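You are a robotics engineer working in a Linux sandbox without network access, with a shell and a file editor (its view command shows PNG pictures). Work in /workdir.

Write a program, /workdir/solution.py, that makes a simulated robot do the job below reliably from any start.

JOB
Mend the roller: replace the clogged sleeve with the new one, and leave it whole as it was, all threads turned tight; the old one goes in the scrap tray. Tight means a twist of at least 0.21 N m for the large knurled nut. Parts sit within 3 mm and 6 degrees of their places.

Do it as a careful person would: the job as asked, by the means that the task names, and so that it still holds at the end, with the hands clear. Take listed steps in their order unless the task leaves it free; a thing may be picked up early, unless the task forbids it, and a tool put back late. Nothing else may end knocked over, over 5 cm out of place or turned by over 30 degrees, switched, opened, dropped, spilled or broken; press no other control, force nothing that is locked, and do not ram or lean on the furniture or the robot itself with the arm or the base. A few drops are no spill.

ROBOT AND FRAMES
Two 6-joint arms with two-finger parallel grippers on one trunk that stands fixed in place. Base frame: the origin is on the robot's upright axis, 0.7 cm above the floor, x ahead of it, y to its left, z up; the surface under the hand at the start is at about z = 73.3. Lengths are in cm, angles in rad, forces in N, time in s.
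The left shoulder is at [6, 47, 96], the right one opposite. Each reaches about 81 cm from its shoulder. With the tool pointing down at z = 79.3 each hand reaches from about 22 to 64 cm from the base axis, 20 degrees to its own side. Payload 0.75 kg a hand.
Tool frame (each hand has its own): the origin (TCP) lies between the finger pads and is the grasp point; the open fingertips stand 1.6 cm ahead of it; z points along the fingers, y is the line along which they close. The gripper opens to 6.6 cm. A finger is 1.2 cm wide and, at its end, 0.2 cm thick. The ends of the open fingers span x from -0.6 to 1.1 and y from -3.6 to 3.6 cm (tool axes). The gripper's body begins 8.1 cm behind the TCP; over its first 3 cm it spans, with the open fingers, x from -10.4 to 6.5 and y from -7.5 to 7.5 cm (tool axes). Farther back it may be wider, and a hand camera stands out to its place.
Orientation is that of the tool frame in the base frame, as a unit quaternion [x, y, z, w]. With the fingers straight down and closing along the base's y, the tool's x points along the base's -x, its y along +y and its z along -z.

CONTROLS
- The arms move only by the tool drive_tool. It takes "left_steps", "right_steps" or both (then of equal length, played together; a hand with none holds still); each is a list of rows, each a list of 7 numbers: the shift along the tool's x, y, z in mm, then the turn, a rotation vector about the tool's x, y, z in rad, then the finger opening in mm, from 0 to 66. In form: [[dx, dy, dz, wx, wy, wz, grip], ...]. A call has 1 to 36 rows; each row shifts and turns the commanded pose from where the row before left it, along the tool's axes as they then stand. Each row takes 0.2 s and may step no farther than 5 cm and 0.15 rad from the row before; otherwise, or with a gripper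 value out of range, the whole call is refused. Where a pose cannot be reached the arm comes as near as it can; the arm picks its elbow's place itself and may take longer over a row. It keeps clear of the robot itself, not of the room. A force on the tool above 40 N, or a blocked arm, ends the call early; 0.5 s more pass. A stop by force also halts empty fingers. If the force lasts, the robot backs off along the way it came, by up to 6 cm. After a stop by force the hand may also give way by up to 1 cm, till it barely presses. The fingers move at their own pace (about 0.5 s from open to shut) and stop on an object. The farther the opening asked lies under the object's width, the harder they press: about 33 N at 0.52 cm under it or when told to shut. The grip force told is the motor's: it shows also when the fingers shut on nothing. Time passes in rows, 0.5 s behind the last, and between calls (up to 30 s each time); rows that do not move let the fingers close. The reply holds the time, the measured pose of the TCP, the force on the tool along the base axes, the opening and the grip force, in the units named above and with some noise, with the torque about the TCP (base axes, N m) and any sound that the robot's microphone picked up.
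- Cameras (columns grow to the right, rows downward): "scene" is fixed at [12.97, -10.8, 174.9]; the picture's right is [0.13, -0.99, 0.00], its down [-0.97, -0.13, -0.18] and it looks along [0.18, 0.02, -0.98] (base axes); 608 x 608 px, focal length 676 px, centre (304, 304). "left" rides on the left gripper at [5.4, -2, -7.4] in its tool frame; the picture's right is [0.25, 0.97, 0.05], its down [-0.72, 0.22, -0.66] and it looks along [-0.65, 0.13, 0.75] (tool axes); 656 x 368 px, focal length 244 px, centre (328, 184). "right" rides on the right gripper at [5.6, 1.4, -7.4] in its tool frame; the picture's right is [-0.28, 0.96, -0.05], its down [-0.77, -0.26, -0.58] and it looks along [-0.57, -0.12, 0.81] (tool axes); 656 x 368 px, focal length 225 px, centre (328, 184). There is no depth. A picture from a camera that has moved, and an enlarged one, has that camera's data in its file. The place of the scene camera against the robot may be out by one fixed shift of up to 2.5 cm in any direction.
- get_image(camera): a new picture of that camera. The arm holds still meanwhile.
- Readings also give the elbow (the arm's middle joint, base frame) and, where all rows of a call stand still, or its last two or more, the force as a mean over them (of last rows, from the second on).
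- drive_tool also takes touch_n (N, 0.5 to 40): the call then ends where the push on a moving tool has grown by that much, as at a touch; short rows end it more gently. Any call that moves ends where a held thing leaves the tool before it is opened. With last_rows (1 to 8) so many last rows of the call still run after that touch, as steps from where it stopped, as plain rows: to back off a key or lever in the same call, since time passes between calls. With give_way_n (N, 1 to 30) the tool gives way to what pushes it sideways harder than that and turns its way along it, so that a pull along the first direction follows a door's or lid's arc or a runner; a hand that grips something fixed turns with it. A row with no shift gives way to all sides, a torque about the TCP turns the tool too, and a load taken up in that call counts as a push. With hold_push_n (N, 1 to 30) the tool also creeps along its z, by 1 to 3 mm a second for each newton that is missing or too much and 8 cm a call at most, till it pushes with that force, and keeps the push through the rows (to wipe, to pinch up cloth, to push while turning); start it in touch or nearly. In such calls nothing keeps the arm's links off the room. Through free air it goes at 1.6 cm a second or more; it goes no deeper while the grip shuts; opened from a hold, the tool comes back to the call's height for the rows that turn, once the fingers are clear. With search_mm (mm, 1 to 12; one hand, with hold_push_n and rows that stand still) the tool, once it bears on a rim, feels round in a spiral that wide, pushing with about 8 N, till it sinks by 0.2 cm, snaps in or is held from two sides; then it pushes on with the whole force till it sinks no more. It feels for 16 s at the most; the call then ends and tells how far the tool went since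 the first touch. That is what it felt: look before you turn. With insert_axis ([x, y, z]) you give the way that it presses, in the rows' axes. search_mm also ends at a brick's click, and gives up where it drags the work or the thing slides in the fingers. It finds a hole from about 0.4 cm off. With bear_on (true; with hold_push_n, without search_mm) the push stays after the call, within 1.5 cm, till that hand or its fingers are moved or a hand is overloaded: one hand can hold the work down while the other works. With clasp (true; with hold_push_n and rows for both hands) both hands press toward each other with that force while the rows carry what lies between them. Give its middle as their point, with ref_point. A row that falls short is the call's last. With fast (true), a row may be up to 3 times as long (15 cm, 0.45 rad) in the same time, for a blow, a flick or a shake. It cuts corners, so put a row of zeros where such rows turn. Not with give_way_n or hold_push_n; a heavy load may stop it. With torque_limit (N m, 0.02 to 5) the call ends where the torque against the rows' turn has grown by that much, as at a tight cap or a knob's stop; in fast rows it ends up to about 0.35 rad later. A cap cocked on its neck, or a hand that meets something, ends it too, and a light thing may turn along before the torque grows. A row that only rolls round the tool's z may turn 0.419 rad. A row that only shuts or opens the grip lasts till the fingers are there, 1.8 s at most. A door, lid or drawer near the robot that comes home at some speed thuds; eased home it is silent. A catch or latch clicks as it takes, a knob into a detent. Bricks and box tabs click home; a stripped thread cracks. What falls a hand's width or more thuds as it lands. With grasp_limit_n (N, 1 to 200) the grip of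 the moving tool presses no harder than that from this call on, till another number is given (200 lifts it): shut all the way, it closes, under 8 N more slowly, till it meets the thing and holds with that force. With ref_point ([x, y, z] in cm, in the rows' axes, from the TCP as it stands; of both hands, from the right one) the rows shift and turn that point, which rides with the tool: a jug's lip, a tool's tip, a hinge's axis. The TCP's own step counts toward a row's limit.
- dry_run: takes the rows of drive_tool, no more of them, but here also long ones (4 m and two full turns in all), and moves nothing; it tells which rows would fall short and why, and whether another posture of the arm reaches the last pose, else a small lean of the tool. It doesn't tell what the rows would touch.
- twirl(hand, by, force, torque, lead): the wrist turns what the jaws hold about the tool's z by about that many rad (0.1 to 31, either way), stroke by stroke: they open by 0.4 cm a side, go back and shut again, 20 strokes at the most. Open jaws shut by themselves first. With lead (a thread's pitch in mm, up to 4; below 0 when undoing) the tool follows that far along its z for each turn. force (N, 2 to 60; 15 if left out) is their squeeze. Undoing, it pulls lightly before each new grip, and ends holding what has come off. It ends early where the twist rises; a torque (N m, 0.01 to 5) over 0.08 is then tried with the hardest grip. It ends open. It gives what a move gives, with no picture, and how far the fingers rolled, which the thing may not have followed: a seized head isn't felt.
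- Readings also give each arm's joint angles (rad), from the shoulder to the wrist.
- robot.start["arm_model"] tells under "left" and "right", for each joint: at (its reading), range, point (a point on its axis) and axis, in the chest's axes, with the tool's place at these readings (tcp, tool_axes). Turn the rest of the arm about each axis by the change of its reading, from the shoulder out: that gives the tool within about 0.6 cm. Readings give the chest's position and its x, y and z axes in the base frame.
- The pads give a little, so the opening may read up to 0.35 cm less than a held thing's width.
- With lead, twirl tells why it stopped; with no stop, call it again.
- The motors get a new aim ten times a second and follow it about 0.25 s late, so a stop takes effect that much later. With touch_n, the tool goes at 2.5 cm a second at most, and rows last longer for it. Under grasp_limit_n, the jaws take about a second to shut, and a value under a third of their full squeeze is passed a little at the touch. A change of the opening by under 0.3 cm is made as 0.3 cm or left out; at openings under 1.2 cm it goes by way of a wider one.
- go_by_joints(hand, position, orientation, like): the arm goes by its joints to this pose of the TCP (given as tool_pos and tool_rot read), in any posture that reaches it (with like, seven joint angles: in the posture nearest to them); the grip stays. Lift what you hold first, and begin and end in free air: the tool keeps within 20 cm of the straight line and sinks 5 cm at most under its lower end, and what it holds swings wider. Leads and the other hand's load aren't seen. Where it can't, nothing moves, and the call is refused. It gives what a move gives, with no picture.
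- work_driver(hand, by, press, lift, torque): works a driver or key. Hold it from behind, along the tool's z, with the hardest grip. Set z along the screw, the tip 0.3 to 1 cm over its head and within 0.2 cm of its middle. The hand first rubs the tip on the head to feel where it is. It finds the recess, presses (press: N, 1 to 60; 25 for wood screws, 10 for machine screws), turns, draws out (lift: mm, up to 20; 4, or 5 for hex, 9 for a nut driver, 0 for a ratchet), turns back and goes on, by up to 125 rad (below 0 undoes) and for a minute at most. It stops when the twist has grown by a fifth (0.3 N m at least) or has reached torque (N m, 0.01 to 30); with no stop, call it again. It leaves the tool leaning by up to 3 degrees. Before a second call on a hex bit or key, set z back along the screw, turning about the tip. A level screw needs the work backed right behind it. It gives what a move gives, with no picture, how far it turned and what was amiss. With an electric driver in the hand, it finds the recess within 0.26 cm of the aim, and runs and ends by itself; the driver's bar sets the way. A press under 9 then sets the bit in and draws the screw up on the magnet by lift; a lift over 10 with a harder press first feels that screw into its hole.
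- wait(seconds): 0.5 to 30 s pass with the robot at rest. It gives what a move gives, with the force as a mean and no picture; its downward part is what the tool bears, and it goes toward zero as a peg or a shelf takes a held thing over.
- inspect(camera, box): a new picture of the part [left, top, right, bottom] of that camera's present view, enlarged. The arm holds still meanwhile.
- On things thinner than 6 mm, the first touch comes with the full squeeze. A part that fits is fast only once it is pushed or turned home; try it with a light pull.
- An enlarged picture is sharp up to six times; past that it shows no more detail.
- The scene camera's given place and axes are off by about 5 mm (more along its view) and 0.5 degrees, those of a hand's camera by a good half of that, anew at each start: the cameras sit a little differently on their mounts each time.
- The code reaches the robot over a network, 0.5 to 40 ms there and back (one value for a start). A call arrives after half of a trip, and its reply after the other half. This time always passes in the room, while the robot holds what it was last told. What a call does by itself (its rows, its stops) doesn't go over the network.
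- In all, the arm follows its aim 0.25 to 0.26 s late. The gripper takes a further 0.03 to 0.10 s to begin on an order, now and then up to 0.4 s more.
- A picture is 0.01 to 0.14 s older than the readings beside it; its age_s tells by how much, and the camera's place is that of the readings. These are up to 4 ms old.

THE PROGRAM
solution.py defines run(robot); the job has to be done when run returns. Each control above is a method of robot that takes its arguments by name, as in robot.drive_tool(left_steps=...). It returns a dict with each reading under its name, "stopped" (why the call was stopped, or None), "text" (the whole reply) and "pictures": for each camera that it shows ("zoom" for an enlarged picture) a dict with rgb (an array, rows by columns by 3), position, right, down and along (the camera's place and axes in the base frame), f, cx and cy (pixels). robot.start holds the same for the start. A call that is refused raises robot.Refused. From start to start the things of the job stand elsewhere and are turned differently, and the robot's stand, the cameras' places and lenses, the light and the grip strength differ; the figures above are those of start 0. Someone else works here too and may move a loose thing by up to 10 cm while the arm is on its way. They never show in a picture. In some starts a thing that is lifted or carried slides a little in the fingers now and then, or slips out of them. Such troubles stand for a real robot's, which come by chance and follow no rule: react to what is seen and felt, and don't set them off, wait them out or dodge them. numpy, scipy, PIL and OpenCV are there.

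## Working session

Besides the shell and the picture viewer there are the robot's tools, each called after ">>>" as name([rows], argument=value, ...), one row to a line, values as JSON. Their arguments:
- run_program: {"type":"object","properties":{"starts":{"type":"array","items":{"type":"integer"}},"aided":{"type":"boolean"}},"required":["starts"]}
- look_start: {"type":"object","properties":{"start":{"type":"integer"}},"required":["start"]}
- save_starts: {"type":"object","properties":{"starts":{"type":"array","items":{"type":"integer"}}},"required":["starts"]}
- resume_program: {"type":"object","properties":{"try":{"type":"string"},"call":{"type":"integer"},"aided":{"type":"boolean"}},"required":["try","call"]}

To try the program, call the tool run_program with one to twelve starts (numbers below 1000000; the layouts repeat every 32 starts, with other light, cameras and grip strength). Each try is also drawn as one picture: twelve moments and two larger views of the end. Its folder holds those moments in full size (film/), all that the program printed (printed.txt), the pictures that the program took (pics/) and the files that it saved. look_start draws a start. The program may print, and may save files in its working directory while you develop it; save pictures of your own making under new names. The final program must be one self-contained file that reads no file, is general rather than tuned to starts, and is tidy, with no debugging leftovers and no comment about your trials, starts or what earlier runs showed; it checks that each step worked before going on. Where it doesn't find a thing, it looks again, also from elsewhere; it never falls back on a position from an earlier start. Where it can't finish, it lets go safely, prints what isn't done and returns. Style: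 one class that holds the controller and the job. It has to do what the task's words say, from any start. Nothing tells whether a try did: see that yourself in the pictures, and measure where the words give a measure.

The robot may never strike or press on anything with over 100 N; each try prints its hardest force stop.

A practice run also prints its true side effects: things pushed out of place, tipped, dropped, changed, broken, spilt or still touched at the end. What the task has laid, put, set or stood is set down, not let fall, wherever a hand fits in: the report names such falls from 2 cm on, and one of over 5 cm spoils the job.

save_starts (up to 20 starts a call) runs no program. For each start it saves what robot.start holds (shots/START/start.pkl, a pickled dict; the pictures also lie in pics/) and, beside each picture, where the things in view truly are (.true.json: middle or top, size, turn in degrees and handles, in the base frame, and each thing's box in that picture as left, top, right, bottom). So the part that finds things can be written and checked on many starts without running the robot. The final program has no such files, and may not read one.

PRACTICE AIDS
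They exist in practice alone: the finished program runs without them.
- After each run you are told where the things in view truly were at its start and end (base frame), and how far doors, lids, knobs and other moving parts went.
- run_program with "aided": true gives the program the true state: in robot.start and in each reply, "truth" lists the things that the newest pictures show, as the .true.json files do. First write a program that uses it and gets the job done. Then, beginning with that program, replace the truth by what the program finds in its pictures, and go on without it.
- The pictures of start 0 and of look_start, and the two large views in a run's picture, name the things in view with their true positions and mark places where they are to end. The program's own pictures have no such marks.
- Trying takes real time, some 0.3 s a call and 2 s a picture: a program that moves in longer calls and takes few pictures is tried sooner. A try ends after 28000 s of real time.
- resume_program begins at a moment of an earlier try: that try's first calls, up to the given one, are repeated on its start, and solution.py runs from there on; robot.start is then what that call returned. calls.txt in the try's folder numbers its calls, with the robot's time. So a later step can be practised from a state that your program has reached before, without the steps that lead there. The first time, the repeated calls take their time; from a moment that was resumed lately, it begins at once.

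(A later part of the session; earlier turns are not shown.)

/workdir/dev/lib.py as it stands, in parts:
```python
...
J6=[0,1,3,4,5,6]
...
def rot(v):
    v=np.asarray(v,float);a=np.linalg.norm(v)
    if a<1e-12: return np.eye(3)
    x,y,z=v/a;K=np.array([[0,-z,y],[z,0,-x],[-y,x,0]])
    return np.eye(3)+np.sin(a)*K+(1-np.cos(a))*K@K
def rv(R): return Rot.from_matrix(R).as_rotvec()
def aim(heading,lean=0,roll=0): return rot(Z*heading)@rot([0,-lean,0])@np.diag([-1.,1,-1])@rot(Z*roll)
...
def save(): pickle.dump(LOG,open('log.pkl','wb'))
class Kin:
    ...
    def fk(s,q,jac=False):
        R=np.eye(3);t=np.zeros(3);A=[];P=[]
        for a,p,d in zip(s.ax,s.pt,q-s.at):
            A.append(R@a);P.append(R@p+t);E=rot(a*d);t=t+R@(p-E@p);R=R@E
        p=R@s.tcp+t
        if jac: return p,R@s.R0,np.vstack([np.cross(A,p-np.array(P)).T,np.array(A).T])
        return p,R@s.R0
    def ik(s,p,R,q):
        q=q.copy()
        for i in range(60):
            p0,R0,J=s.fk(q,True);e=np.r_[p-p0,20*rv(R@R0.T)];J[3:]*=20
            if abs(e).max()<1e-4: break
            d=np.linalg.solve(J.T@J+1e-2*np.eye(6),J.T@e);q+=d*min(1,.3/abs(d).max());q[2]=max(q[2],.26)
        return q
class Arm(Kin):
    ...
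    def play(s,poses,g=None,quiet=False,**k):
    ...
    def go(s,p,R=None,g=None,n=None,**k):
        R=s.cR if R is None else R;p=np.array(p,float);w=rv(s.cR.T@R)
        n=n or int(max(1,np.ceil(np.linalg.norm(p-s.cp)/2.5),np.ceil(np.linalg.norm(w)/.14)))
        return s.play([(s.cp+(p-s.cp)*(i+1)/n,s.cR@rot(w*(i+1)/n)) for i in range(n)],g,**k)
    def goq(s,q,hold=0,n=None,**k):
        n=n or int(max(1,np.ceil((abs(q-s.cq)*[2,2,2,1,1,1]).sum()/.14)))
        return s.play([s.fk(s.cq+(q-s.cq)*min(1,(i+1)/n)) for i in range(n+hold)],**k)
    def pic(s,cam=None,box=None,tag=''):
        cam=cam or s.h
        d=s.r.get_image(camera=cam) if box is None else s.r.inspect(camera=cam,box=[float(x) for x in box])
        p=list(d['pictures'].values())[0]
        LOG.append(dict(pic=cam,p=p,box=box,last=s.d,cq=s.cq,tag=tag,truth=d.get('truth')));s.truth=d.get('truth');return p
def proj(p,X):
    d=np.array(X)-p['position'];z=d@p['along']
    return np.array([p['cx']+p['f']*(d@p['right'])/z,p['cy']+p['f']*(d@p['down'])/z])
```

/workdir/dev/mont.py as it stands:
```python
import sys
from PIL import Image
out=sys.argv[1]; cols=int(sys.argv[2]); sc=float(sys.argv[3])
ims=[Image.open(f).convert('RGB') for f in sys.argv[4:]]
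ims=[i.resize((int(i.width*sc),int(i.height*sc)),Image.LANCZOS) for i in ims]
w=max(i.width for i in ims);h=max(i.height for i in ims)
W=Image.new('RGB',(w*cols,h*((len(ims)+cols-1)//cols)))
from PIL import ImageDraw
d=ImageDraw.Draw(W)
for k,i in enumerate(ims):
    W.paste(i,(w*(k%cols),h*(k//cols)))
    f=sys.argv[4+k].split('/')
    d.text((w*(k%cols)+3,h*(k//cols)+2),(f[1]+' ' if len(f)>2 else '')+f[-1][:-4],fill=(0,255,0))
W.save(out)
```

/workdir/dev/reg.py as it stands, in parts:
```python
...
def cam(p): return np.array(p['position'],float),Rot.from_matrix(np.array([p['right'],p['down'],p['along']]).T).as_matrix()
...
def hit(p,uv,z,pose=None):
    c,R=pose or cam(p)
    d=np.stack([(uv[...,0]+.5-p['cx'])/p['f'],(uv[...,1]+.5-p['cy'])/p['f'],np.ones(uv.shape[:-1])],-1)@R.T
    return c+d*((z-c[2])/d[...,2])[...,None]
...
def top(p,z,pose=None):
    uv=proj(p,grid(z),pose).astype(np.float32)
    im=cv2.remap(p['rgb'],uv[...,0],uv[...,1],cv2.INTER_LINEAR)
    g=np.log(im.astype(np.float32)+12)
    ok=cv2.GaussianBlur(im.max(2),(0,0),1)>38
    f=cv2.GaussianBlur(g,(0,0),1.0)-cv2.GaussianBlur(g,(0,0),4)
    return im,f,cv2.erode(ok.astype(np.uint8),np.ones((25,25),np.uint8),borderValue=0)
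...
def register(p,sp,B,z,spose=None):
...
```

View /workdir/dev/m.png

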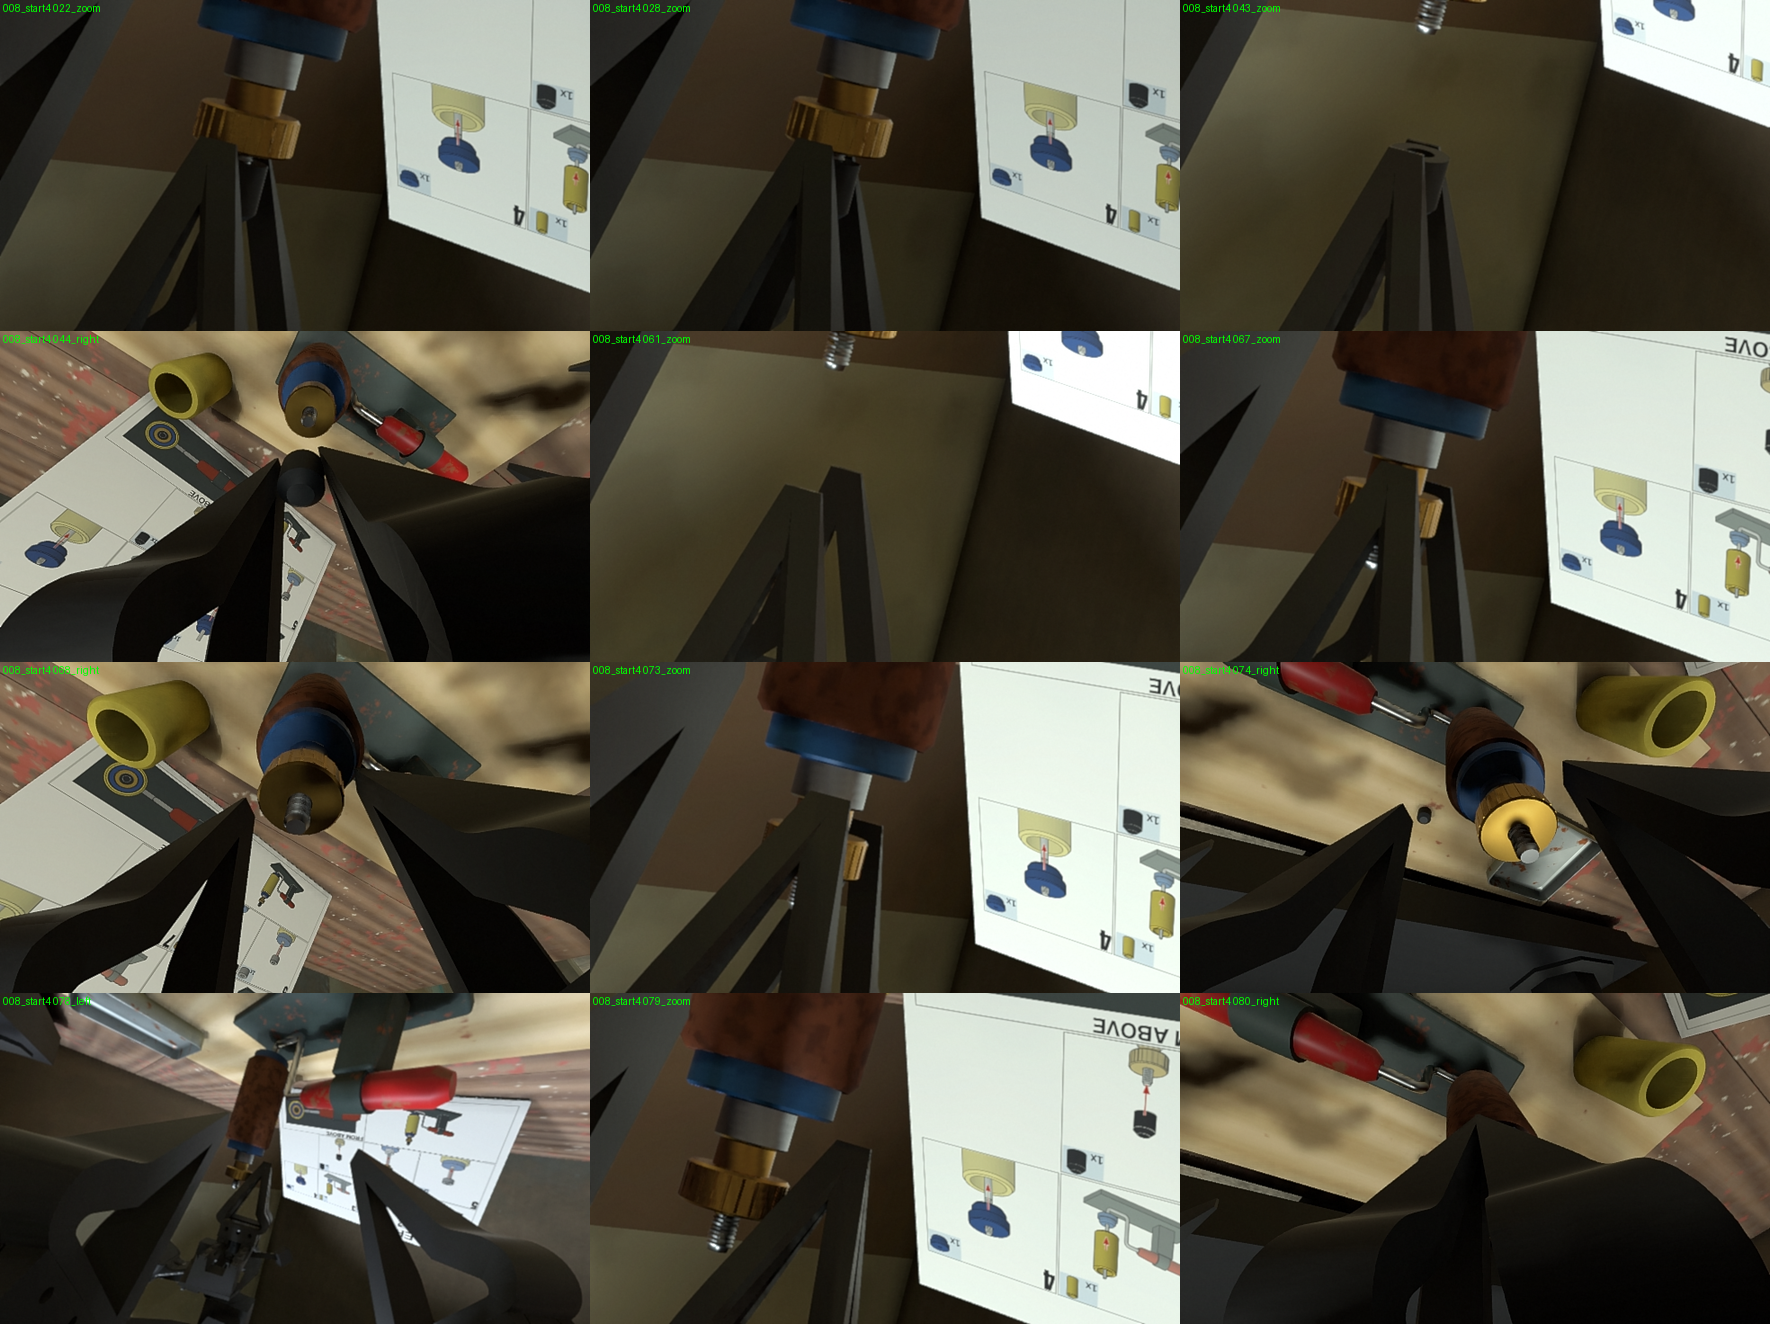

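```bash
cd /workdir; cat > solution.py <<'E'
import sys,time;sys.path.insert(0,'/workdir/dev')
from lib import *
sys.stdout=open('out.txt','w')
def run(robot):
  try: job(robot)
  finally: save();sys.stdout.flush()
def job(robot):
    T={t['name']:t for t in robot.start['truth']}
    R=Arm(robot,'right');L=Arm(robot,'left')
    c=np.array(T['black tip cap']['centre']);ns=np.array(T['new sleeve']['centre'])
    L.go([25,50,112.],aim(0));R.go([25,-50,112.],aim(0))
    sp=R.pic('scene')
    for x in (0,304):
        for y in (0,304): R.pic('scene',[x,y,x+304,y+304],tag='tile')
    rng=np.random.default_rng(1)
    for A,sg in ((R,-1),(L,1)):
        S=A.pt[1];n=0
        while n<30:
            h=-sg*rng.uniform(0,1.1);D=rng.uniform(30,62);z=rng.uniform(82,110);lean=rng.choice([0,rng.uniform(0,.9)]);roll=rng.uniform(-2.5,2.5) if lean<.3 else rng.uniform(-.8,.8)
            p=np.array([S[0]+D*np.cos(h),S[1]+D*np.sin(h),z]);Rt=aim(h+rng.uniform(-.5,.5),lean,roll)
            w=p-20*Rt[:,2]
            if np.linalg.norm(w-S)>58 or np.linalg.norm((w-S)[:2])<24 or not 30<p[0]<48: continue
            if z<101 and (abs(p[1]-c[1]-8)<24 or (z<92 and np.linalg.norm((p-ns)[:2])<12) or lean>.6): continue
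            n+=1
            def high(p,Rt):
                p=np.array([p[0],p[1],max(p[2],103)])
                while np.linalg.norm(p-20*Rt[:,2]-S)>58.5: p[:2]+=(S-p)[:2]*.01
                return p
            A.go(high(A.cp,A.cR),quiet=True);q=A.ik(high(p,Rt),Rt,np.array([-sg*h,.3,1.2,0,1.5-lean,roll*-sg]));A.goq(q,quiet=True);A.go(p);A.play([(A.cp,A.cR)],quiet=True);A.pic()
        A.go(high(A.cp,A.cR),quiet=True);A.goq(np.array([.5,.5,1.1,0,1.2,0]))
        print('noise')
        for i in range(5):A.go(A.cp)
        for i in range(12):A.go(A.cp+Z*.001*(-1)**i)
        A.go([25,sg*50,112.],aim(0))
E
```

```text
(no output)
```

>>> run_program(starts=[4,11,2], aided=true)

```text
start 4: the program ran to its end; ended at 623 s after 357 calls; force stops 0; side effects: none; picture: runs/009_start4/film.png
truly, at the start (base frame, cm): new sleeve middle [48.0, -21.4, 80.2], turned -70.0 degrees; blue end disc middle [40.5, -9.8, 89.8], turned -88.0 degrees; steel bush middle [40.5, -9.8, 91.5], turned -88.0 degrees; large knurled nut middle [40.5, -9.8, 93.0], turned -88.0 degrees; black tip cap middle [40.5, -9.8, 95.3], turned -88.0 degrees; clogged sleeve middle [40.5, -9.8, 85.1], turned -88.0 degrees; scrap top [28.2, -28.0, 75.8], turned 176.0 degrees; paint roller frame middle [40.2, -2.3, 85.3], turned -88.0 degrees; scrap tray middle [28.2, -28.0, 76.7], turned 176.0 degrees; roller job board middle [35.6, -9.1, 75.0], turned -93.0 degrees
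truly, at the end (base frame, cm): blue end disc middle [40.5, -9.8, 80.3], turned -88.0 degrees; new sleeve middle [48.0, -21.4, 80.2], turned -70.0 degrees; blue end disc middle [40.5, -9.8, 89.8], turned -88.0 degrees; steel bush middle [40.5, -9.8, 91.5], turned -88.0 degrees; large knurled nut middle [40.5, -9.8, 93.0], turned -88.0 degrees; black tip cap middle [40.5, -9.8, 95.3], turned -88.0 degrees; clogged sleeve middle [40.5, -9.8, 85.1], turned -88.0 degrees; scrap top [28.2, -28.0, 75.8], turned 176.0 degrees; scrap tray middle [28.2, -28.0, 76.7], turned 176.0 degrees

start 11: the program ran to its end; ended at 603 s after 357 calls; force stops 0; side effects: none; picture: runs/009_start11/film.png
truly, at the start (base frame, cm): blue end disc middle [35.7, 1.0, 80.0], turned -86.0 degrees; new sleeve middle [45.0, -20.4, 79.9], turned 101.0 degrees; blue end disc middle [35.7, 1.0, 90.2], turned -86.0 degrees; steel bush middle [35.7, 1.0, 92.0], turned -86.0 degrees; large knurled nut middle [35.7, 1.0, 93.8], turned -119.0 degrees; black tip cap middle [35.7, 1.0, 96.2], turned -86.0 degrees; clogged sleeve middle [35.7, 1.0, 85.1], turned -86.0 degrees; scrap top [32.3, -13.9, 75.0], turned 148.0 degrees; paint roller frame middle [35.2, 9.1, 85.4], turned -86.0 degrees; scrap tray middle [32.3, -13.9, 75.9], turned 148.0 degrees; roller job board middle [32.4, -2.7, 74.2], turned -86.0 degrees
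truly, at the end (base frame, cm): new sleeve middle [45.0, -20.4, 79.9], turned 101.0 degrees; black tip cap middle [35.7, 1.0, 96.2], turned -86.0 degrees; scrap top [32.3, -13.9, 75.0], turned 148.0 degrees

start 2: the program ran to its end; ended at 617 s after 357 calls; force stops 0; side effects: none; picture: runs/009_start2/film.png
truly, at the start (base frame, cm): blue end disc middle [39.7, 1.8, 79.9], turned -79.0 degrees; new sleeve middle [45.0, -8.1, 79.8], turned 89.0 degrees; blue end disc middle [39.7, 1.8, 89.5], turned -79.0 degrees; steel bush middle [39.7, 1.8, 91.2], turned -79.0 degrees; large knurled nut middle [39.7, 1.8, 92.8], turned -79.0 degrees; black tip cap middle [39.7, 1.8, 95.1], turned -79.0 degrees; clogged sleeve middle [39.7, 1.8, 84.7], turned -79.0 degrees; scrap top [26.4, -20.7, 75.3], turned 87.0 degrees; paint roller frame middle [38.2, 9.2, 85.0], turned -79.0 degrees; scrap tray middle [26.4, -20.7, 76.1], turned 87.0 degrees; roller job board middle [32.9, -1.6, 74.4], turned -90.0 degrees; roller leaflet middle [64.0, 7.0, 87.3], turned -88.0 degrees
truly, at the end (base frame, cm): blue end disc middle [39.7, 1.8, 79.9], turned -79.0 degrees; new sleeve middle [45.0, -8.1, 79.8], turned 89.0 degrees; blue end disc middle [39.7, 1.8, 89.5], turned -79.0 degrees; steel bush middle [39.7, 1.8, 91.2], turned -79.0 degrees; large knurled nut middle [39.7, 1.8, 92.8], turned -79.0 degrees; black tip cap middle [39.7, 1.8, 95.1], turned -79.0 degrees; clogged sleeve middle [39.7, 1.8, 84.7], turned -79.0 degrees; scrap top [26.4, -20.7, 75.3], turned 87.0 degrees
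```

```bash
cd /workdir; grep -A17 noise runs/009_start4/out.txt | sed 's/  */ /g' | head -19; grep -c "\['" runs/009*/out.txt
```

```text
noise
314.7 r p [ 55.19 -20.22 99.58] e [-0.216 -0.204 -0.195] dq [ 3 4 -12 -3 -3 9] tau [ 0.03 1.68 4.39 -0.05 2.99 -0.13] F [-13. -7.3 -4.1] w 6.6 0.1 
315.4 r p [ 55.19 -20.22 99.58] e [-0.216 -0.204 -0.195] dq [ 3 4 -12 -3 -3 9] tau [-0.37 1.01 3.89 -0.2 2.83 -0.12] F [-12.5 -7.8 -3. ] w 6.6 0.1 
316.1 r p [ 55.19 -20.22 99.58] e [-0.216 -0.204 -0.195] dq [ 3 4 -12 -3 -3 9] tau [-0.25 1.69 4.01 -0.18 2.63 -0.13] F [-11.3 -6.9 -4.1] w 6.6 0.0 
316.8 r p [ 55.19 -20.22 99.58] e [-0.216 -0.204 -0.195] dq [ 3 4 -12 -3 -3 9] tau [-0.28 1.54 4.06 -0.18 2.74 -0.13] F [-11.9 -7.3 -3.9] w 6.6 0.0 
317.5 r p [ 55.19 -20.22 99.58] e [-0.216 -0.204 -0.195] dq [ 3 4 -12 -3 -3 9] tau [ 0.25 0.95 3.76 -0.04 2.73 -0.12] F [-12.7 -6.6 -2.9] w 6.6 0.1 
318.2 r p [ 55.19 -20.22 99.58] e [-0.216 -0.204 -0.196] dq [ 3 4 -12 -3 -3 9] tau [-0.21 1.16 4.02 -0.18 2.9 -0.14] F [-12.7 -7.6 -3.2] w 6.6 0.0 
319.0 r p [ 55.19 -20.22 99.58] e [-0.216 -0.204 -0.195] dq [ 3 4 -12 -3 -3 9] tau [-0.58 1.59 4.43 -0.28 3.06 -0.11] F [-12.9 -8.4 -4. ] w 6.6 0.1 
319.7 r p [ 55.19 -20.22 99.58] e [-0.216 -0.204 -0.196] dq [ 3 4 -12 -3 -3 9] tau [ 0.3 1.8 4.3 0.03 2.85 -0.13] F [-12.6 -6.5 -4.3] w 6.6 0.1 
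320.4 r p [ 55.19 -20.22 99.58] e [-0.216 -0.204 -0.195] dq [ 3 4 -12 -3 -3 9] tau [-0.05 1.42 4.11 -0.13 2.84 -0.13] F [-12.6 -7.2 -3.7] w 6.6 0.1 
321.1 r p [ 55.19 -20.22 99.58] e [-0.216 -0.204 -0.196] dq [ 3 4 -12 -3 -3 9] tau [ 0.01 1.24 4.06 -0.13 2.88 -0.17] F [-12.9 -7.3 -3.4] w 6.6 0.2 
321.8 r p [ 55.19 -20.22 99.58] e [-0.216 -0.204 -0.195] dq [ 3 4 -12 -3 -3 9] tau [ 0.23 1.61 4.31 -0.04 2.92 -0.18] F [-13.1 -7. -4.1] w 6.6 0.1 
322.5 r p [ 55.19 -20.22 99.58] e [-0.216 -0.204 -0.196] dq [ 3 4 -12 -3 -3 9] tau [-0.5 1.51 4.28 -0.27 2.95 -0.16] F [-12.6 -8.2 -3.9] w 6.6 0.1 
323.2 r p [ 55.19 -20.22 99.58] e [-0.216 -0.204 -0.195] dq [ 3 4 -12 -3 -3 9] tau [ 0.05 0.98 4.08 -0.06 3.01 -0.13] F [-13.7 -7.6 -3. ] w 6.6 0.1 
324.0 r p [ 55.19 -20.22 99.58] e [-0.216 -0.204 -0.196] dq [ 3 4 -12 -3 -3 9] tau [-0.11 2.07 4.51 -0.08 2.89 -0.09] F [-12.5 -7.2 -4.9] w 6.6 0.1 
324.7 r p [ 55.19 -20.22 99.58] e [-0.216 -0.204 -0.195] dq [ 3 4 -12 -3 -3 9] tau [-0.45 1.67 4.36 -0.28 2.94 -0.14] F [-12.6 -8. -4.2] w 6.6 0.0 
325.4 r p [ 55.19 -20.22 99.58] e [-0.216 -0.204 -0.196] dq [ 3 4 -12 -3 -3 9] tau [-0.01 1.03 3.8 -0.1 2.74 -0.13] F [-12.4 -7. -3. ] w 6.6 0.0 
326.1 r p [ 55.19 -20.22 99.58] e [-0.216 -0.204 -0.195] dq [ 3 4 -12 -3 -3 9] tau [-0.15 1.29 4.08 -0.15 2.87 -0.15] F [-12.7 -7.5 -3.5] w 6.6 0.0 
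--
runs/009_start11/out.txt:0
runs/009_start2/out.txt:0
runs/009_start4/out.txt:0
```

```bash
cd /workdir; cat > dev/an3.py <<'E'
import sys,os;sys.path.insert(0,'dev')
from reg import *
from lib import Kin,J6,rv,rot
import json
run=sys.argv[1];s=run.split('start')[1]
L=pickle.load(open(f'runs/{run}/log.pkl','rb'))
P=[l for l in L if 'pic' in l]
T={t['name']:t for t in P[0]['truth']};z=T['paint roller frame']['foot_top_z'][0]-.9
sp=P[0]['p']
fn=f'dev/m_{run}.pkl'
if not os.path.exists(fn):
    B=top(sp,z);O=[]
    for l in P[5:]:
        try:o=register(l['p'],sp,B,z)
        except Exception: o=None
        if o is None or o[1]<25: print('few');continue
        O.append(dict(h=l['pic'],p={k:v for k,v in l['p'].items() if k!='rgb'},last=l['last'],cq=l['cq'],uv=o[4],suv=o[5],inl=o[6],pose=o[0]))
    pickle.dump(O,open(fn,'wb'))
O=pickle.load(open(fn,'rb'))
st=pickle.load(open(f'shots/{s}/start.pkl','rb'));K={h:Kin(st['arm_model'][h],np.array(st['chest position'])) for h in('left','right')}
HE={}
for h in K:
    a=[]
    for o in O:
        if o['h']!=h:continue
        o['q']=np.array(o['last'][h+'_joint angles'])[J6];p,R=K[h].fk(o['q']);c,C=cam(o['p'])
        a.append(np.r_[R.T@(c-p),rv(R.T@C)])
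    a=np.array(a);HE[h]=np.median(a,0);print(h,len(a),HE[h],a.std(0))
def grav(k,q):
    p,R,J=k.fk(q,True);w=J[:3]+np.cross(J[3:].T,-12*R[:,2]).T
    return -w[2]/50
def campose(h,q,v,mode):
    k=K[h];qq=q+v[:6]
    if mode>=1: qq=qq+np.r_[0,v[12:16],0]*grav(k,q)
    if mode>=3: qq=qq+v[19:25]*(q-[.6,.4,1.2,0,1.3,0])*.1
    p,R=k.fk(qq)
    if mode>=2: p=p+v[16:19]*10
    return p+R@(HE[h][:3]+v[6:9]),R@rot(v[9:12])@rot(HE[h][3:])
sig=np.r_[[.03]*5,.1,[.3]*3,[.006]*3,[.03]*4,[.03]*3,[.1]*6];N=len(sig)
sc,sR=cam(sp)
def resid(o,pose,spose,zz):
    out=[]
    for zb in (zz,zz+.9):
        out.append(proj(o['p'],hit(sp,o['suv'],zb,spose),pose)-o['uv'])
    b=(out[1]**2).sum(1)*2<(out[0]**2).sum(1)
    return np.where(b[:,None],out[1],out[0])
for mode in range(4):
    def F(x,per=False):
        spose=(sc+x[:3],rot(x[3:6])@sR);r=[]
        for o in O:
            v=x[7:7+N] if o['h']=='left' else x[7+N:]
            r.append(resid(o,campose(o['h'],o['q'],v,mode),spose,z+x[6])[o['inl']][::2])
        if per:return r
        return np.r_[np.concatenate(r).ravel(),.5*x/np.r_[2,2,2,.01,.01,.01,1,sig,sig]]
    x=np.zeros(7+2*N) if mode==0 else x
    if mode==0: x=least_squares(F,x,loss='soft_l1',x_scale='jac',max_nfev=12).x
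    x=least_squares(F,x,loss='cauchy',x_scale='jac',max_nfev=15).x
    r=F(x,True)
    print('mode',mode,'med px',np.median(np.linalg.norm(np.concatenate(r),axis=1)).round(3),'scene',x[:3],np.degrees(x[3:6]),'dz',x[6].round(2))
    for v in (x[7:7+N],x[7+N:]): print('   off',np.degrees(v[:6]),'he',v[6:9],np.degrees(v[9:12]),'sag',np.degrees(v[12:16]),v[16:19]*10,v[19:]*10)
print(np.array([np.median(np.linalg.norm(a,axis=1)) for a in r]))
E
(python3 dev/an3.py 009_start4 > /tmp/a4 2>&1 &  python3 dev/an3.py 009_start11 > /tmp/a11 2>&1; wait; python3 dev/an3.py 009_start2 > /tmp/a2 2>&1); for f in /tmp/a4 /tmp/a11 /tmp/a2; do grep -c few $f; grep -v few $f | sed 's/  */ /g'; done
```

```text
0
Traceback (most recent call last):
 File "/workdir/dev/an3.py", line 8, in <module>
 T={t['name']:t for t in P[0]['truth']};z=T['paint roller frame']['foot_top_z'][0]-.9
 ~^^^^^^^^^^^^^^^^^^^^^^
KeyError: 'paint roller frame'
0
Traceback (most recent call last):
 File "/workdir/dev/an3.py", line 8, in <module>
 T={t['name']:t for t in P[0]['truth']};z=T['paint roller frame']['foot_top_z'][0]-.9
 ~^^^^^^^^^^^^^^^^^^^^^^
KeyError: 'paint roller frame'
0
Traceback (most recent call last):
 File "/workdir/dev/an3.py", line 8, in <module>
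 T={t['name']:t for t in P[0]['truth']};z=T['paint roller frame']['foot_top_z'][0]-.9
 ~^^^^^^^^^^^^^^^^^^^^^^
KeyError: 'paint roller frame'
```

```bash
cd /workdir; cat > dev/tr.py <<'E'
import json
def truth0(s):
    T={}
    for c in ['scene','left','right']:
        for t in json.load(open(f'/workdir/shots/{s}/pics/000_{c}.true.json'))['things']: T[t['name']]=t
    return T
E
sed -i "s/^T={t\['name'\]:t for t in P\[0\]\['truth'\]};/from tr import truth0;T=truth0(s);/" dev/an3.py
(python3 dev/an3.py 009_start4 > /tmp/a4 2>&1 &  python3 dev/an3.py 009_start11 > /tmp/a11 2>&1; wait; python3 dev/an3.py 009_start2 > /tmp/a2 2>&1); for f in /tmp/a4 /tmp/a11 /tmp/a2; do grep -c few $f; grep -v few $f | sed 's/  */ /g'; done; python3 dev/mont.py dev/m.png 3 0.7 runs/009_start*/pics/004_scene.png
```

```text
12
left 27 [ 5.313 -1.766 -7.467 -0.547 -0.385 1.219] [0.025 0.023 0.03 0.001 0.001 0.001]
right 21 [ 4.916 0.967 -7.148 -0.445 -0.604 1.772] [0.023 0.025 0.015 0.001 0.001 0.001]
mode 0 med px 0.379 scene [ 2.305 -2.136 -0.288] [ 0.197 -0.183 0.43 ] dz -0.05
 off [-1.23 0.076 -0.048 1.823 2.097 -0.968] he [ 0.24 -0.021 -0.115] [ 0.059 0.134 -0.002] sag [-0. -0. 0. -0.] [-0. 0. 0.] [-0. 0. 0. -0. -0. 0.]
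 off [ 2.729 0.272 -0.184 -6.407 -0.391 2.703] he [-0.324 0.048 0.833] [-0.366 0.235 0.187] sag [0. 0. 0. 0.] [0. 0. 0.] [0. 0. 0. 0. 0. 0.]
mode 1 med px 0.388 scene [ 2.308 -2.061 -0.335] [ 0.175 -0.169 0.424] dz -0.11
 off [-1.214 -0.239 0.114 1.818 2.064 -0.965] he [ 0.232 -0.01 -0.009] [ 0.076 0.137 -0.004] sag [ 0.255 -0.08 -0.088 1.092] [ 0. 0. -0.] [ 0. 0. -0. -0. 0. 0.]
 off [ 2.742 -0.156 -0.001 -6.395 -0.535 2.886] he [-0.373 0.034 0.981] [-0.371 0.289 0. ] sag [ 0.183 0.203 -0.086 0.516] [0. 0. 0.] [0. 0. 0. 0. 0. 0.]
mode 2 med px 0.384 scene [ 2.167 -1.923 -0.376] [ 0.17 -0.174 0.271] dz -0.09
 off [-1.067 -0.347 0.157 1.818 2.081 -0.969] he [ 0.227 -0.005 -0.047] [ 0.081 0.14 -0.004] sag [ 0.314 -0.08 -0.265 0.83 ] [ 0.107 -0.014 -0.055] [ 0. 0. -0. 0. -0. 0.]
 off [ 2.59 -0.157 0.032 -6.398 -0.555 2.887] he [-0.364 0.039 1.003] [-0.361 0.282 -0. ] sag [ 0.195 0.213 -0.011 0.594] [-0.15 0.049 0.072] [0. 0. 0. 0. 0. 0.]
mode 3 med px 0.374 scene [ 2.208 -1.905 -0.191] [ 0.166 -0.17 0.299] dz 0.08
 off [-1.088 -0.682 0.066 1.819 2.239 -0.963] he [ 0.228 -0.006 -0.22 ] [ 0.08 0.141 -0.004] sag [ 0.593 0.007 -2.673 -2.209] [ 0.112 0.007 -0.13 ] [ 0.046 -0.384 -0.101 -0.334 -0.395 0.016]
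 off [ 2.637 -0.785 0.085 -6.402 -0.445 2.898] he [-0.397 0.031 0.904] [-0.365 0.328 0.001] sag [ 0.981 -0.277 0.329 -0.226] [-0.156 0.028 0.126] [-0.082 -0.735 0.131 0.124 0.012 0.002]
[0.349 0.401 7.653 0.322 0.228 0.707 0.57 0.491 0.154 1.1 0.303 0.558 0.458 0.491 0.303 0.35 0.152 0.896 0.419 0.236 1.132 0.229 0.243 0.293 0.36 0.715 0.525 0.444 0.58 0.2 0.441 0.764 0.424
 0.639 0.37 0.258 0.234 0.354 0.532 0.312 0.256 0.376 0.296 0.418 0.819 1.22 0.453 0.61 ]
32
left 24 [ 5.392 -1.82 -7.039 -0.52 -0.368 1.154] [0.025 0.02 0.033 0.001 0.001 0.001]
right 4 [ 4.748 1.84 -7.511 -0.412 -0.519 1.76 ] [0.021 0.01 0.033 0.001 0. 0.001]
mode 0 med px 0.309 scene [-0.45 -1.904 -0.317] [ 0.127 -0.031 0.957] dz -0.05
 off [-1.134 0.138 0.049 1.849 1.266 -1.88 ] he [-0.037 -0.279 0.166] [0.073 0.178 0.037] sag [-0. 0. 0. 0.] [ 0. 0. -0.] [-0. -0. 0. -0. 0. -0.]
 off [ 2.487 0.403 0.166 -4.404 -3.513 -2.886] he [-0.464 -0.385 -0.119] [0.051 0.532 0.007] sag [0. 0. 0. 0.] [0. 0. 0.] [0. 0. 0. 0. 0. 0.]
mode 1 med px 0.297 scene [-0.496 -1.693 -0.399] [ 0.117 -0.026 0.929] dz -0.03
 off [-1.136 -0.04 0.081 1.854 1.267 -1.913] he [-0.038 -0.274 0.196] [0.073 0.163 0.036] sag [ 0.158 0.102 1.382 -0.196] [-0. 0. 0.] [ 0. -0. 0. 0. -0. 0.]
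 off [ 2.606 1.626 0.167 -4.321 -3.284 -2.782] he [-0.347 -0.398 -0.286] [0.224 0.356 0.01 ] sag [-0.712 -0.832 -0.498 -0.351] [0. 0. 0.] [0. 0. 0. 0. 0. 0.]
mode 2 med px 0.289 scene [-1.789 -1.676 -0.245] [ 0.115 -0.033 0.249] dz 0.16
 off [-0.462 -0.113 0.112 1.853 1.263 -1.913] he [-0.04 -0.271 0.21 ] [0.076 0.162 0.036] sag [ 0.213 0.112 1.542 -0.095] [ 0.072 -0.022 0.192] [-0. 0. 0. -0. -0. -0.]
 off [ 2.672 -0.243 -0.24 -4.486 -0.746 -2.114] he [-0.556 -0.171 -0.584] [ 0.503 -0.065 -0.004] sag [-0.267 -1.325 -0.658 -1.168] [-0.038 0.055 -1.764] [0. 0. 0. 0. 0. 0.]
mode 3 med px 0.264 scene [-1.726 -2.31 -0.062] [ 0.098 -0.042 0.275] dz -0.17
 off [-0.54 1.074 -0.931 1.881 1.275 -1.94 ] he [ 0.009 -0.279 0.336] [0.08 0.148 0.035] sag [-0.582 0.774 1.471 1.516] [0.076 0.066 0.223] [-0.147 0.987 0.606 -0.165 0.495 -0.017]
 off [ 2.289 0.339 0.134 -4.694 -1.168 -2.242] he [-0.494 -0.155 -0.177] [ 0.026 -0.16 -0.005] sag [-1.495 -0.736 -0.279 0.127] [-0.042 -0.026 -1.807] [ 0.283 0.201 -1.798 0.386 -1.332 0.413]
[0.388 0.438 0.275 0.147 0.309 0.249 0.261 0.313 0.289 0.359 0.208 0.265 0.181 0.16 0.26 0.126 0.237 0.327 0.805 0.267 0.244 0.447 0.318 0.254 0.134 0.332 0.359 0.236]
21
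left 13 [ 4.712 -1.721 -7.198 -0.504 -0.368 1.377] [0.017 0.022 0.023 0.001 0.001 0.001]
right 26 [ 5.184 1.077 -7.128 -0.418 -0.628 1.712] [0.025 0.021 0.03 0.001 0.001 0.001]
mode 0 med px 0.638 scene [-2.98 -2.082 -0.28 ] [0.703 0.005 0.792] dz -0.28
 off [-0.236 -0.399 0.453 -1.318 0.202 1.456] he [-0.206 0.135 0.062] [ 0.069 0.373 -0.012] sag [ 0. -0. 0. -0.] [ 0. -0. -0.] [ 0. -0. -0. -0. 0. -0.]
 off [ 1.225 -1.54 1.174 -0.499 -3.041 -0.711] he [-0.161 0.439 0.106] [ 0.1 -0.042 -0.041] sag [0. 0. 0. 0.] [0. 0. 0.] [0. 0. 0. 0. 0. 0.]
mode 1 med px 0.606 scene [-2.718 -2.315 -0.372] [ 0.752 -0.069 0.543] dz -0.17
 off [-0.133 1.465 -1.482 -1.232 0.531 1.269] he [-0.23 0.118 -0.124] [ 0.036 0.435 -0.009] sag [-0.989 1.081 0.213 -0.472] [-0. -0. -0.] [ 0. -0. 0. -0. -0. 0.]
 off [ 0.893 -2.36 1.792 -0.497 -3.014 -0.768] he [-0.156 0.398 0.167] [ 0.072 -0.028 -0.04 ] sag [ 0.567 -0.607 0.285 1.596] [0. 0. 0.] [0. 0. 0. 0. 0. 0.]
mode 2 med px 0.604 scene [-2.616 -2.259 -0.501] [ 0.778 -0.066 0.388] dz -0.44
 off [ 0.013 2.306 -1.095 -1.23 0.231 1.232] he [-0.131 0.092 0.14 ] [-0.001 0.359 -0.009] sag [-1.409 0.348 1.331 2.167] [0.118 0.078 0.445] [-0. 0. 0. -0. -0. -0.]
 off [ 0.716 -2.264 1.771 -0.485 -2.977 -0.787] he [-0.162 0.394 0.125] [ 0.07 -0.011 -0.04 ] sag [ 0.477 -0.707 0.034 1.453] [-0.073 -0.039 -0.299] [0. 0. 0. 0. 0. 0.]
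mode 3 med px 0.573 scene [-2.934 -2.033 -0.285] [ 0.773 -0.072 0.658] dz -0.57
 off [-0.38 3.492 -0.949 -1.19 0.18 1.22 ] he [-0.037 0.048 0.355] [-0.049 0.292 -0.009] sag [-3.258 1.511 -0.133 -0.319] [0.168 0.131 0.718] [ 0.778 1.356 -0.7 -0.44 -0.873 0.095]
 off [ 0.925 -2.942 0.825 -0.488 -2.649 -0.773] he [-0.186 0.364 0.064] [ 0.05 0.002 -0.039] sag [ 1.973 -1.101 -1.288 1.402] [-0.117 -0.091 -0.392] [-0.328 -1.022 0.855 -0.248 0.446 -0.179]
[0.372 0.899 1.074 0.313 0.574 0.543 0.351 1.046 0.585 0.526 1.017 0.465 0.397 0.545 0.472 0.793 0.945 0.952 1.706 1.085 0.612 0.95 0.611 0.973 0.717 0.391 0.238 0.359 0.659 0.279 0.186 1.108 0.323
 0.38 0.493 0.919 0.689 4.896 1.015]
```

View /workdir/dev/m.png

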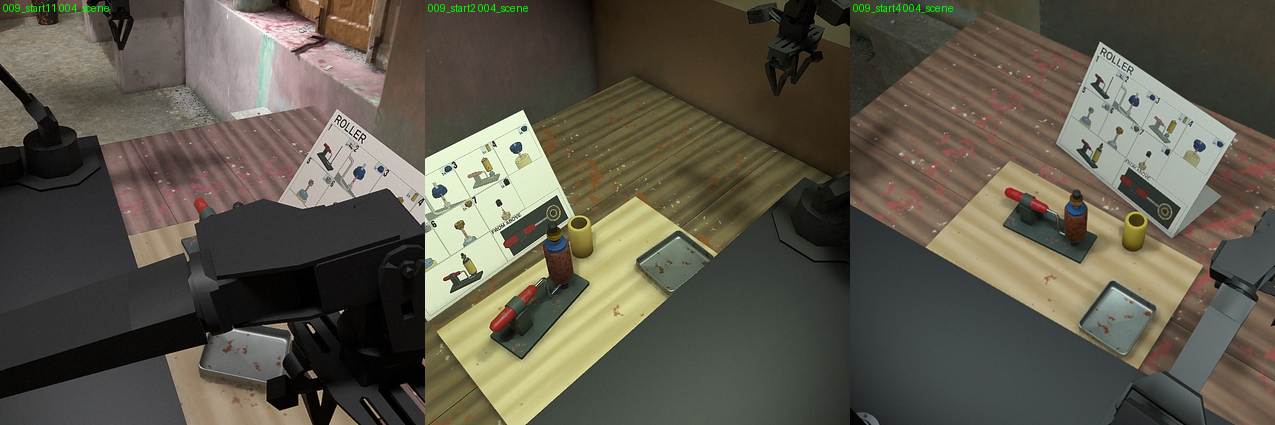

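```bash
cd /workdir; cat > dev/an4.py <<'E'
import sys;sys.path.insert(0,'dev')
from lib import *
import matplotlib
E
python3 dev/an4.py 2>&1 | tail -1; cat > dev/an4.py <<'E'
import sys;sys.path.insert(0,'dev')
from lib import *
for s in (4,11,2):
    L=pickle.load(open(f'runs/009_start{s}/log.pkl','rb'))
    st=pickle.load(open(f'shots/{s}/start.pkl','rb'))
    for h in ('left','right'):
        K=Kin(st['arm_model'][h],np.array(st['chest position']))
        M=[l for l in L if l.get('h')==h];q=np.array([np.array(l['d'][h+'_joint angles'])[J6] for l in M]);cq=np.array([l['cq'] for l in M])
        e=(cq-q)[1:]*1000;d=np.diff(cq,axis=0)
        def grav(q):
            p,R,J=K.fk(q,True);return -(J[:3]+np.cross(J[3:].T,-12*R[:,2]).T)[2]/50
        g=np.array([grav(x) for x in q[1:]])
        out=''
        for j in range(6):
            m=abs(d[:,j])>.06;sg=np.sign(d[m,j])
            A=np.c_[np.ones(m.sum()),sg]
            if j in(1,2,4):A=np.c_[A,g[m,j],sg*abs(g[m,j])]
            c=np.linalg.lstsq(A,e[m,j],rcond=None)[0];out+=' | '+' '.join('%.0f'%x for x in c)+' s%.1f'%(e[m,j]-A@c).std()
        still=abs(d).max(1)<1e-6
        print(s,h[0],out,'creep',np.round(abs(np.diff(q,axis=0)[still]).mean(0)*1000,1))
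E
python3 dev/an4.py
```

```text
ModuleNotFoundError: No module named 'matplotlib'
4 l  | 10 3 s6.4 | 14 3 -13 8 s2.4 | -32 28 28 -32 s5.2 | -17 2 s11.3 | 6 3 -81 -23 s3.6 | 6 6 s8.2 creep [0.1 0.3 0.5 0.2 0.8 0.2]
4 r  | -2 2 s3.5 | 19 1 -28 11 s2.8 | 2 23 -18 -24 s5.5 | -5 -2 s10.2 | 3 6 10 -16 s5.0 | 1 4 s8.6 creep [0.2 0.4 0.5 0.6 0.9 0.5]
11 l  | 8 4 s4.4 | 12 11 -19 -2 s3.1 | -23 30 31 -36 s5.3 | -21 12 s32.9 | -3 3 5 26 s4.3 | 10 10 s24.8 creep [0.1 0.2 0.3 0.4 0.5 0.5]
11 r  | 9 1 s6.4 | -2 -8 2 21 s4.1 | 23 -0 -57 20 s6.6 | -18 -2 s10.8 | 5 4 -6 14 s4.3 | 12 4 s9.7 creep [0.1 0.3 0.9 0.3 1.1 0.6]
2 l  | 5 1 s3.3 | 18 6 -28 5 s2.7 | -8 19 8 -18 s5.8 | -14 8 s18.2 | -3 3 4 9 s4.4 | 4 10 s13.5 creep [0.1 0.2 0.3 0.3 0.5 0.6]
2 r  | 5 2 s4.9 | 9 5 -13 5 s3.3 | 1 12 -13 -4 s4.5 | -15 2 s7.2 | 0 4 -19 4 s4.0 | 8 5 s6.8 creep [0.1 0.3 1.  0.5 1.5 0.4]
```

```bash
cd /workdir; cat > dev/an5.py <<'E'
import sys;sys.path.insert(0,'dev')
from lib import *
np.set_printoptions(precision=1)
L=pickle.load(open(f'runs/009_start4/log.pkl','rb'))
for h in ('left',):
    M=[l for l in L if l.get('h')==h]
    for i,l in enumerate(M[:44]):
        d=l['d'];R=Rot.from_quat(d[h+'_tool_rot']).as_matrix();q=np.array(d[h+'_joint angles'])[J6]
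        ex=[x for x in d['text'].split('\n') if not x.startswith(('t:','left_','right_','chest')) and 'joints allow' not in x]
        print(i,d['t'],np.array(d[h+'_tool_pos'])-l['cp'],np.degrees(rv(R@l['cR'].T)),np.round((l['cq']-q)*1000).astype(int),np.round((l['cq']-M[i-1]['cq'])*100).astype(int),q,ex or '')
E
python3 dev/an5.py | sed 's/  */ /g'
```

```text
0 4.6 [-0.2 0. -0.6] [-1.5 0.7 0.2] [ 27 1 -21 -24 4 19] [0 0 0 0 0 0] [-0.2 -0.5 1.9 0. 1.8 -0.2] 
1 330.9 [-0.2 0. -0.6] [-1.5 0.6 0.2] [ 27 1 -20 -24 4 19] [0 0 0 0 0 0] [-0.2 -0.5 1.9 0. 1.8 -0.2] 
2 337.9 [-0.4 0.3 -0.1] [-0.8 0.6 0.3] [ 13 14 -19 -15 2 10] [ 64 39 -3 0 -36 200] [ 0.5 -0.2 1.8 0. 1.4 1.8] 
3 339.6 [ 0.1 -0.2 0.4] [-1.1 -0.1 0.5] [ 6 11 2 -18 0 6] [ 0 17 32 0 -48 0] [0.5 0. 2.1 0. 1. 1.8] 
4 340.3 [ 0.1 -0.2 0.3] [-1.2 -0.2 0.5] [ 6 9 0 -18 4 6] [0 0 0 0 0 0] [0.5 0. 2.1 0. 1. 1.8] 
5 342.1 [-0.4 0. -0.8] [-0.6 1.3 0. ] [ 6 0 -26 -18 10 7] [ 0 -17 -32 0 48 0] [ 0.5 -0.1 1.9 0. 1.4 1.8] 
6 348.2 [-0.1 0.5 -0. ] [-0.7 0.3 0.9] [ 13 17 -24 -12 10 -3] [ 27 31 -55 0 23 -133] [0.7 0.2 1.3 0. 1.7 0.5] 
7 348.9 [-0.1 0.5 -0. ] [-0.7 0.3 0.9] [ 13 17 -24 -12 10 -3] [0 0 0 0 0 0] [0.7 0.2 1.3 0. 1.7 0.5] 
8 349.6 [-0.1 0.5 -0. ] [-0.7 0.3 0.9] [ 13 17 -24 -12 10 -3] [0 0 0 0 0 0] [0.7 0.2 1.3 0. 1.7 0.5] 
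9 350.3 [-0.1 0.5 -0. ] [-0.7 0.3 0.9] [ 13 17 -24 -12 10 -3] [0 0 0 0 0 0] [0.7 0.2 1.3 0. 1.7 0.5] 
10 356.5 [-0.1 -0.2 -0.5] [-1.3 0.9 0.2] [ 8 -3 -9 -28 7 5] [-46 -32 40 -18 -52 -79] [ 0.3 -0.1 1.7 -0.1 1.2 -0.3] 
11 357.2 [-0.1 -0.2 -0.5] [-1.2 0.9 0.1] [ 8 -3 -9 -28 7 5] [0 0 0 0 0 0] [ 0.3 -0.1 1.7 -0.1 1.2 -0.3] 
12 357.9 [-0.1 -0.2 -0.5] [-1.2 0.9 0.1] [ 8 -3 -9 -28 7 5] [0 0 0 0 0 0] [ 0.3 -0.1 1.7 -0.1 1.2 -0.3] 
13 358.6 [-0.1 -0.2 -0.5] [-1.2 0.9 0.1] [ 8 -3 -9 -28 7 5] [0 0 0 0 0 0] [ 0.3 -0.1 1.7 -0.1 1.2 -0.3] 
14 361.4 [0.1 0.3 0.4] [-0.7 -0.2 0.4] [ 12 11 0 -12 -1 7] [ 29 9 11 13 -17 24] [ 0.6 -0.1 1.8 -0. 1. -0. ] 
15 363.3 [0.1 0. 0.5] [-0.8 -0.1 0.6] [ 5 12 0 -21 -4 8] [ 0 25 32 -5 -57 6] [ 0.6 0.2 2.1 -0.1 0.4 0. ] 
16 364.0 [ 0.1 -0. 0.4] [-0.9 -0.1 0.6] [ 3 11 -1 -20 1 6] [0 0 0 0 0 0] [ 0.6 0.2 2.1 -0.1 0.4 0. ] 
17 365.9 [-0.4 0.3 -0.8] [0. 1.3 0.7] [ 3 1 -23 -10 4 -7] [ 0 -25 -32 5 57 -6] [ 0.6 -0.1 1.8 -0. 1. -0. ] 
18 371.9 [ 0.1 0.6 -0.1] [0.6 0.5 0.8] [ 4 12 -15 11 -6 -16] [ 44 32 -47 34 -26 -62] [ 1. 0.3 1.3 0.3 0.7 -0.6] 
19 372.6 [ 0.1 0.6 -0.1] [0.6 0.4 0.7] [ 4 10 -15 11 -6 -16] [0 0 0 0 0 0] [ 1. 0.3 1.3 0.3 0.7 -0.6] 
20 373.3 [ 0.1 0.6 -0.1] [0.6 0.4 0.7] [ 4 10 -15 11 -6 -16] [0 0 0 0 0 0] [ 1. 0.3 1.3 0.3 0.7 -0.6] 
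21 374.0 [ 0.1 0.6 -0.1] [0.6 0.4 0.7] [ 4 10 -15 11 -6 -16] [0 0 0 0 0 0] [ 1. 0.3 1.3 0.3 0.7 -0.6] 
22 379.1 [ 0.1 -0.2 -0.3] [-0.7 0.6 0.2] [ 3 -7 -1 -15 8 1] [ -33 -9 7 -29 84 -109] [ 0.7 0.2 1.4 0. 1.6 -1.8] 
23 379.9 [ 0. -0.2 -0.3] [-0.6 0.6 0.2] [ 5 -7 -1 -15 4 2] [0 0 0 0 0 0] [ 0.7 0.2 1.4 0. 1.6 -1.8] 
24 380.6 [ 0. -0.2 -0.3] [-0.6 0.6 0.2] [ 5 -7 -1 -15 4 2] [0 0 0 0 0 0] [ 0.7 0.2 1.4 0. 1.6 -1.8] 
25 381.3 [ 0. -0.2 -0.3] [-0.6 0.6 0.2] [ 5 -7 -1 -15 4 2] [0 0 0 0 0 0] [ 0.7 0.2 1.4 0. 1.6 -1.8] 
26 385.2 [-0.1 -0.2 -0.3] [-0.2 0.5 -0.4] [-2 -7 -2 -8 5 5] [ -3 -26 38 0 -12 83] [ 0.7 -0.1 1.8 0. 1.5 -0.9] 
27 387.0 [-0.1 -0.3 0.5] [-0.8 -0.3 -0.1] [ -4 14 1 -10 -1 3] [ 0 14 29 0 -44 0] [ 0.7 0. 2.1 0. 1. -0.9] 
28 387.7 [-0.1 -0.3 0.4] [-0.9 -0.4 0. ] [ -4 12 0 -10 1 3] [0 0 0 0 0 0] [ 0.7 0. 2.1 0. 1. -0.9] 
29 389.4 [-0.4 0. -0.7] [ 0.1 1.1 -0.1] [ 0 -3 -21 -10 8 3] [ 0 -14 -29 0 44 0] [ 0.7 -0.1 1.8 0. 1.4 -0.9] 
30 395.1 [-0.2 -0. -0.4] [-0.8 0.8 -0.5] [ 12 -1 -12 -30 -2 26] [-44 -23 16 12 -48 140] [ 0.2 -0.3 1.9 0.1 1. 0.5] 
31 395.9 [-0.2 0. -0.4] [-0.9 0.8 -0.4] [ 14 -1 -12 -33 -2 26] [0 0 0 0 0 0] [ 0.2 -0.3 1.9 0.1 1. 0.5] 
32 396.6 [-0.2 0. -0.4] [-0.9 0.8 -0.4] [ 14 -1 -12 -33 -2 26] [0 0 0 0 0 0] [ 0.2 -0.3 1.9 0.1 1. 0.5] 
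33 397.3 [-0.2 0. -0.4] [-0.9 0.8 -0.4] [ 14 -1 -12 -33 -2 26] [0 0 0 0 0 0] [ 0.2 -0.3 1.9 0.1 1. 0.5] 
34 404.8 [-0.2 0.5 -0.1] [-0.5 0.5 0.8] [ 14 14 -21 -12 4 -4] [ 39 47 -67 -11 75 -85] [ 0.6 0.1 1.3 0. 1.7 -0.4] 
35 405.6 [-0.2 0.4 -0.1] [-0.5 0.5 0.8] [ 14 12 -19 -12 2 -4] [0 0 0 0 0 0] [ 0.6 0.1 1.3 0. 1.7 -0.4] 
36 406.3 [-0.2 0.4 -0.1] [-0.5 0.5 0.8] [ 14 12 -19 -12 2 -4] [0 0 0 0 0 0] [ 0.6 0.1 1.3 0. 1.7 -0.4] 
37 407.0 [-0.2 0.4 -0.1] [-0.5 0.5 0.8] [ 14 12 -19 -12 2 -4] [0 0 0 0 0 0] [ 0.6 0.1 1.3 0. 1.7 -0.4] 
38 412.5 [-0.1 -0.1 -0.3] [-1.2 0.6 -0.2] [ 12 -1 -11 -24 5 19] [-48 -31 59 0 -28 45] [ 0.1 -0.2 1.9 0. 1.4 0.1] 
39 414.6 [-0. -0.1 0.3] [-1.4 -0.4 0.9] [ 10 14 -7 -31 5 17] [ 0 30 38 0 -68 0] [0.1 0.1 2.2 0. 0.8 0.1] 
40 415.4 [-0.1 -0.1 0.2] [-1.4 -0.4 0.9] [ 10 12 -9 -31 8 17] [0 0 0 0 0 0] [0.1 0.1 2.2 0. 0.8 0.1] 
41 417.5 [-0.5 -0.1 -1. ] [-1.1 1.3 -0.2] [ 10 -3 -31 -23 14 17] [ 0 -30 -38 0 68 0] [ 0.1 -0.1 1.9 0. 1.4 0.1] 
42 422.8 [-0.3 0.6 -0.1] [-0.6 0.6 0.3] [ 15 19 -29 -13 9 12] [ 47 36 -44 0 8 71] [0.6 0.2 1.4 0. 1.5 0.8] 
43 423.6 [-0.3 0.6 -0.1] [-0.6 0.6 0.3] [ 15 17 -29 -13 9 12] [0 0 0 0 0 0] [0.6 0.2 1.4 0. 1.5 0.8] 
```

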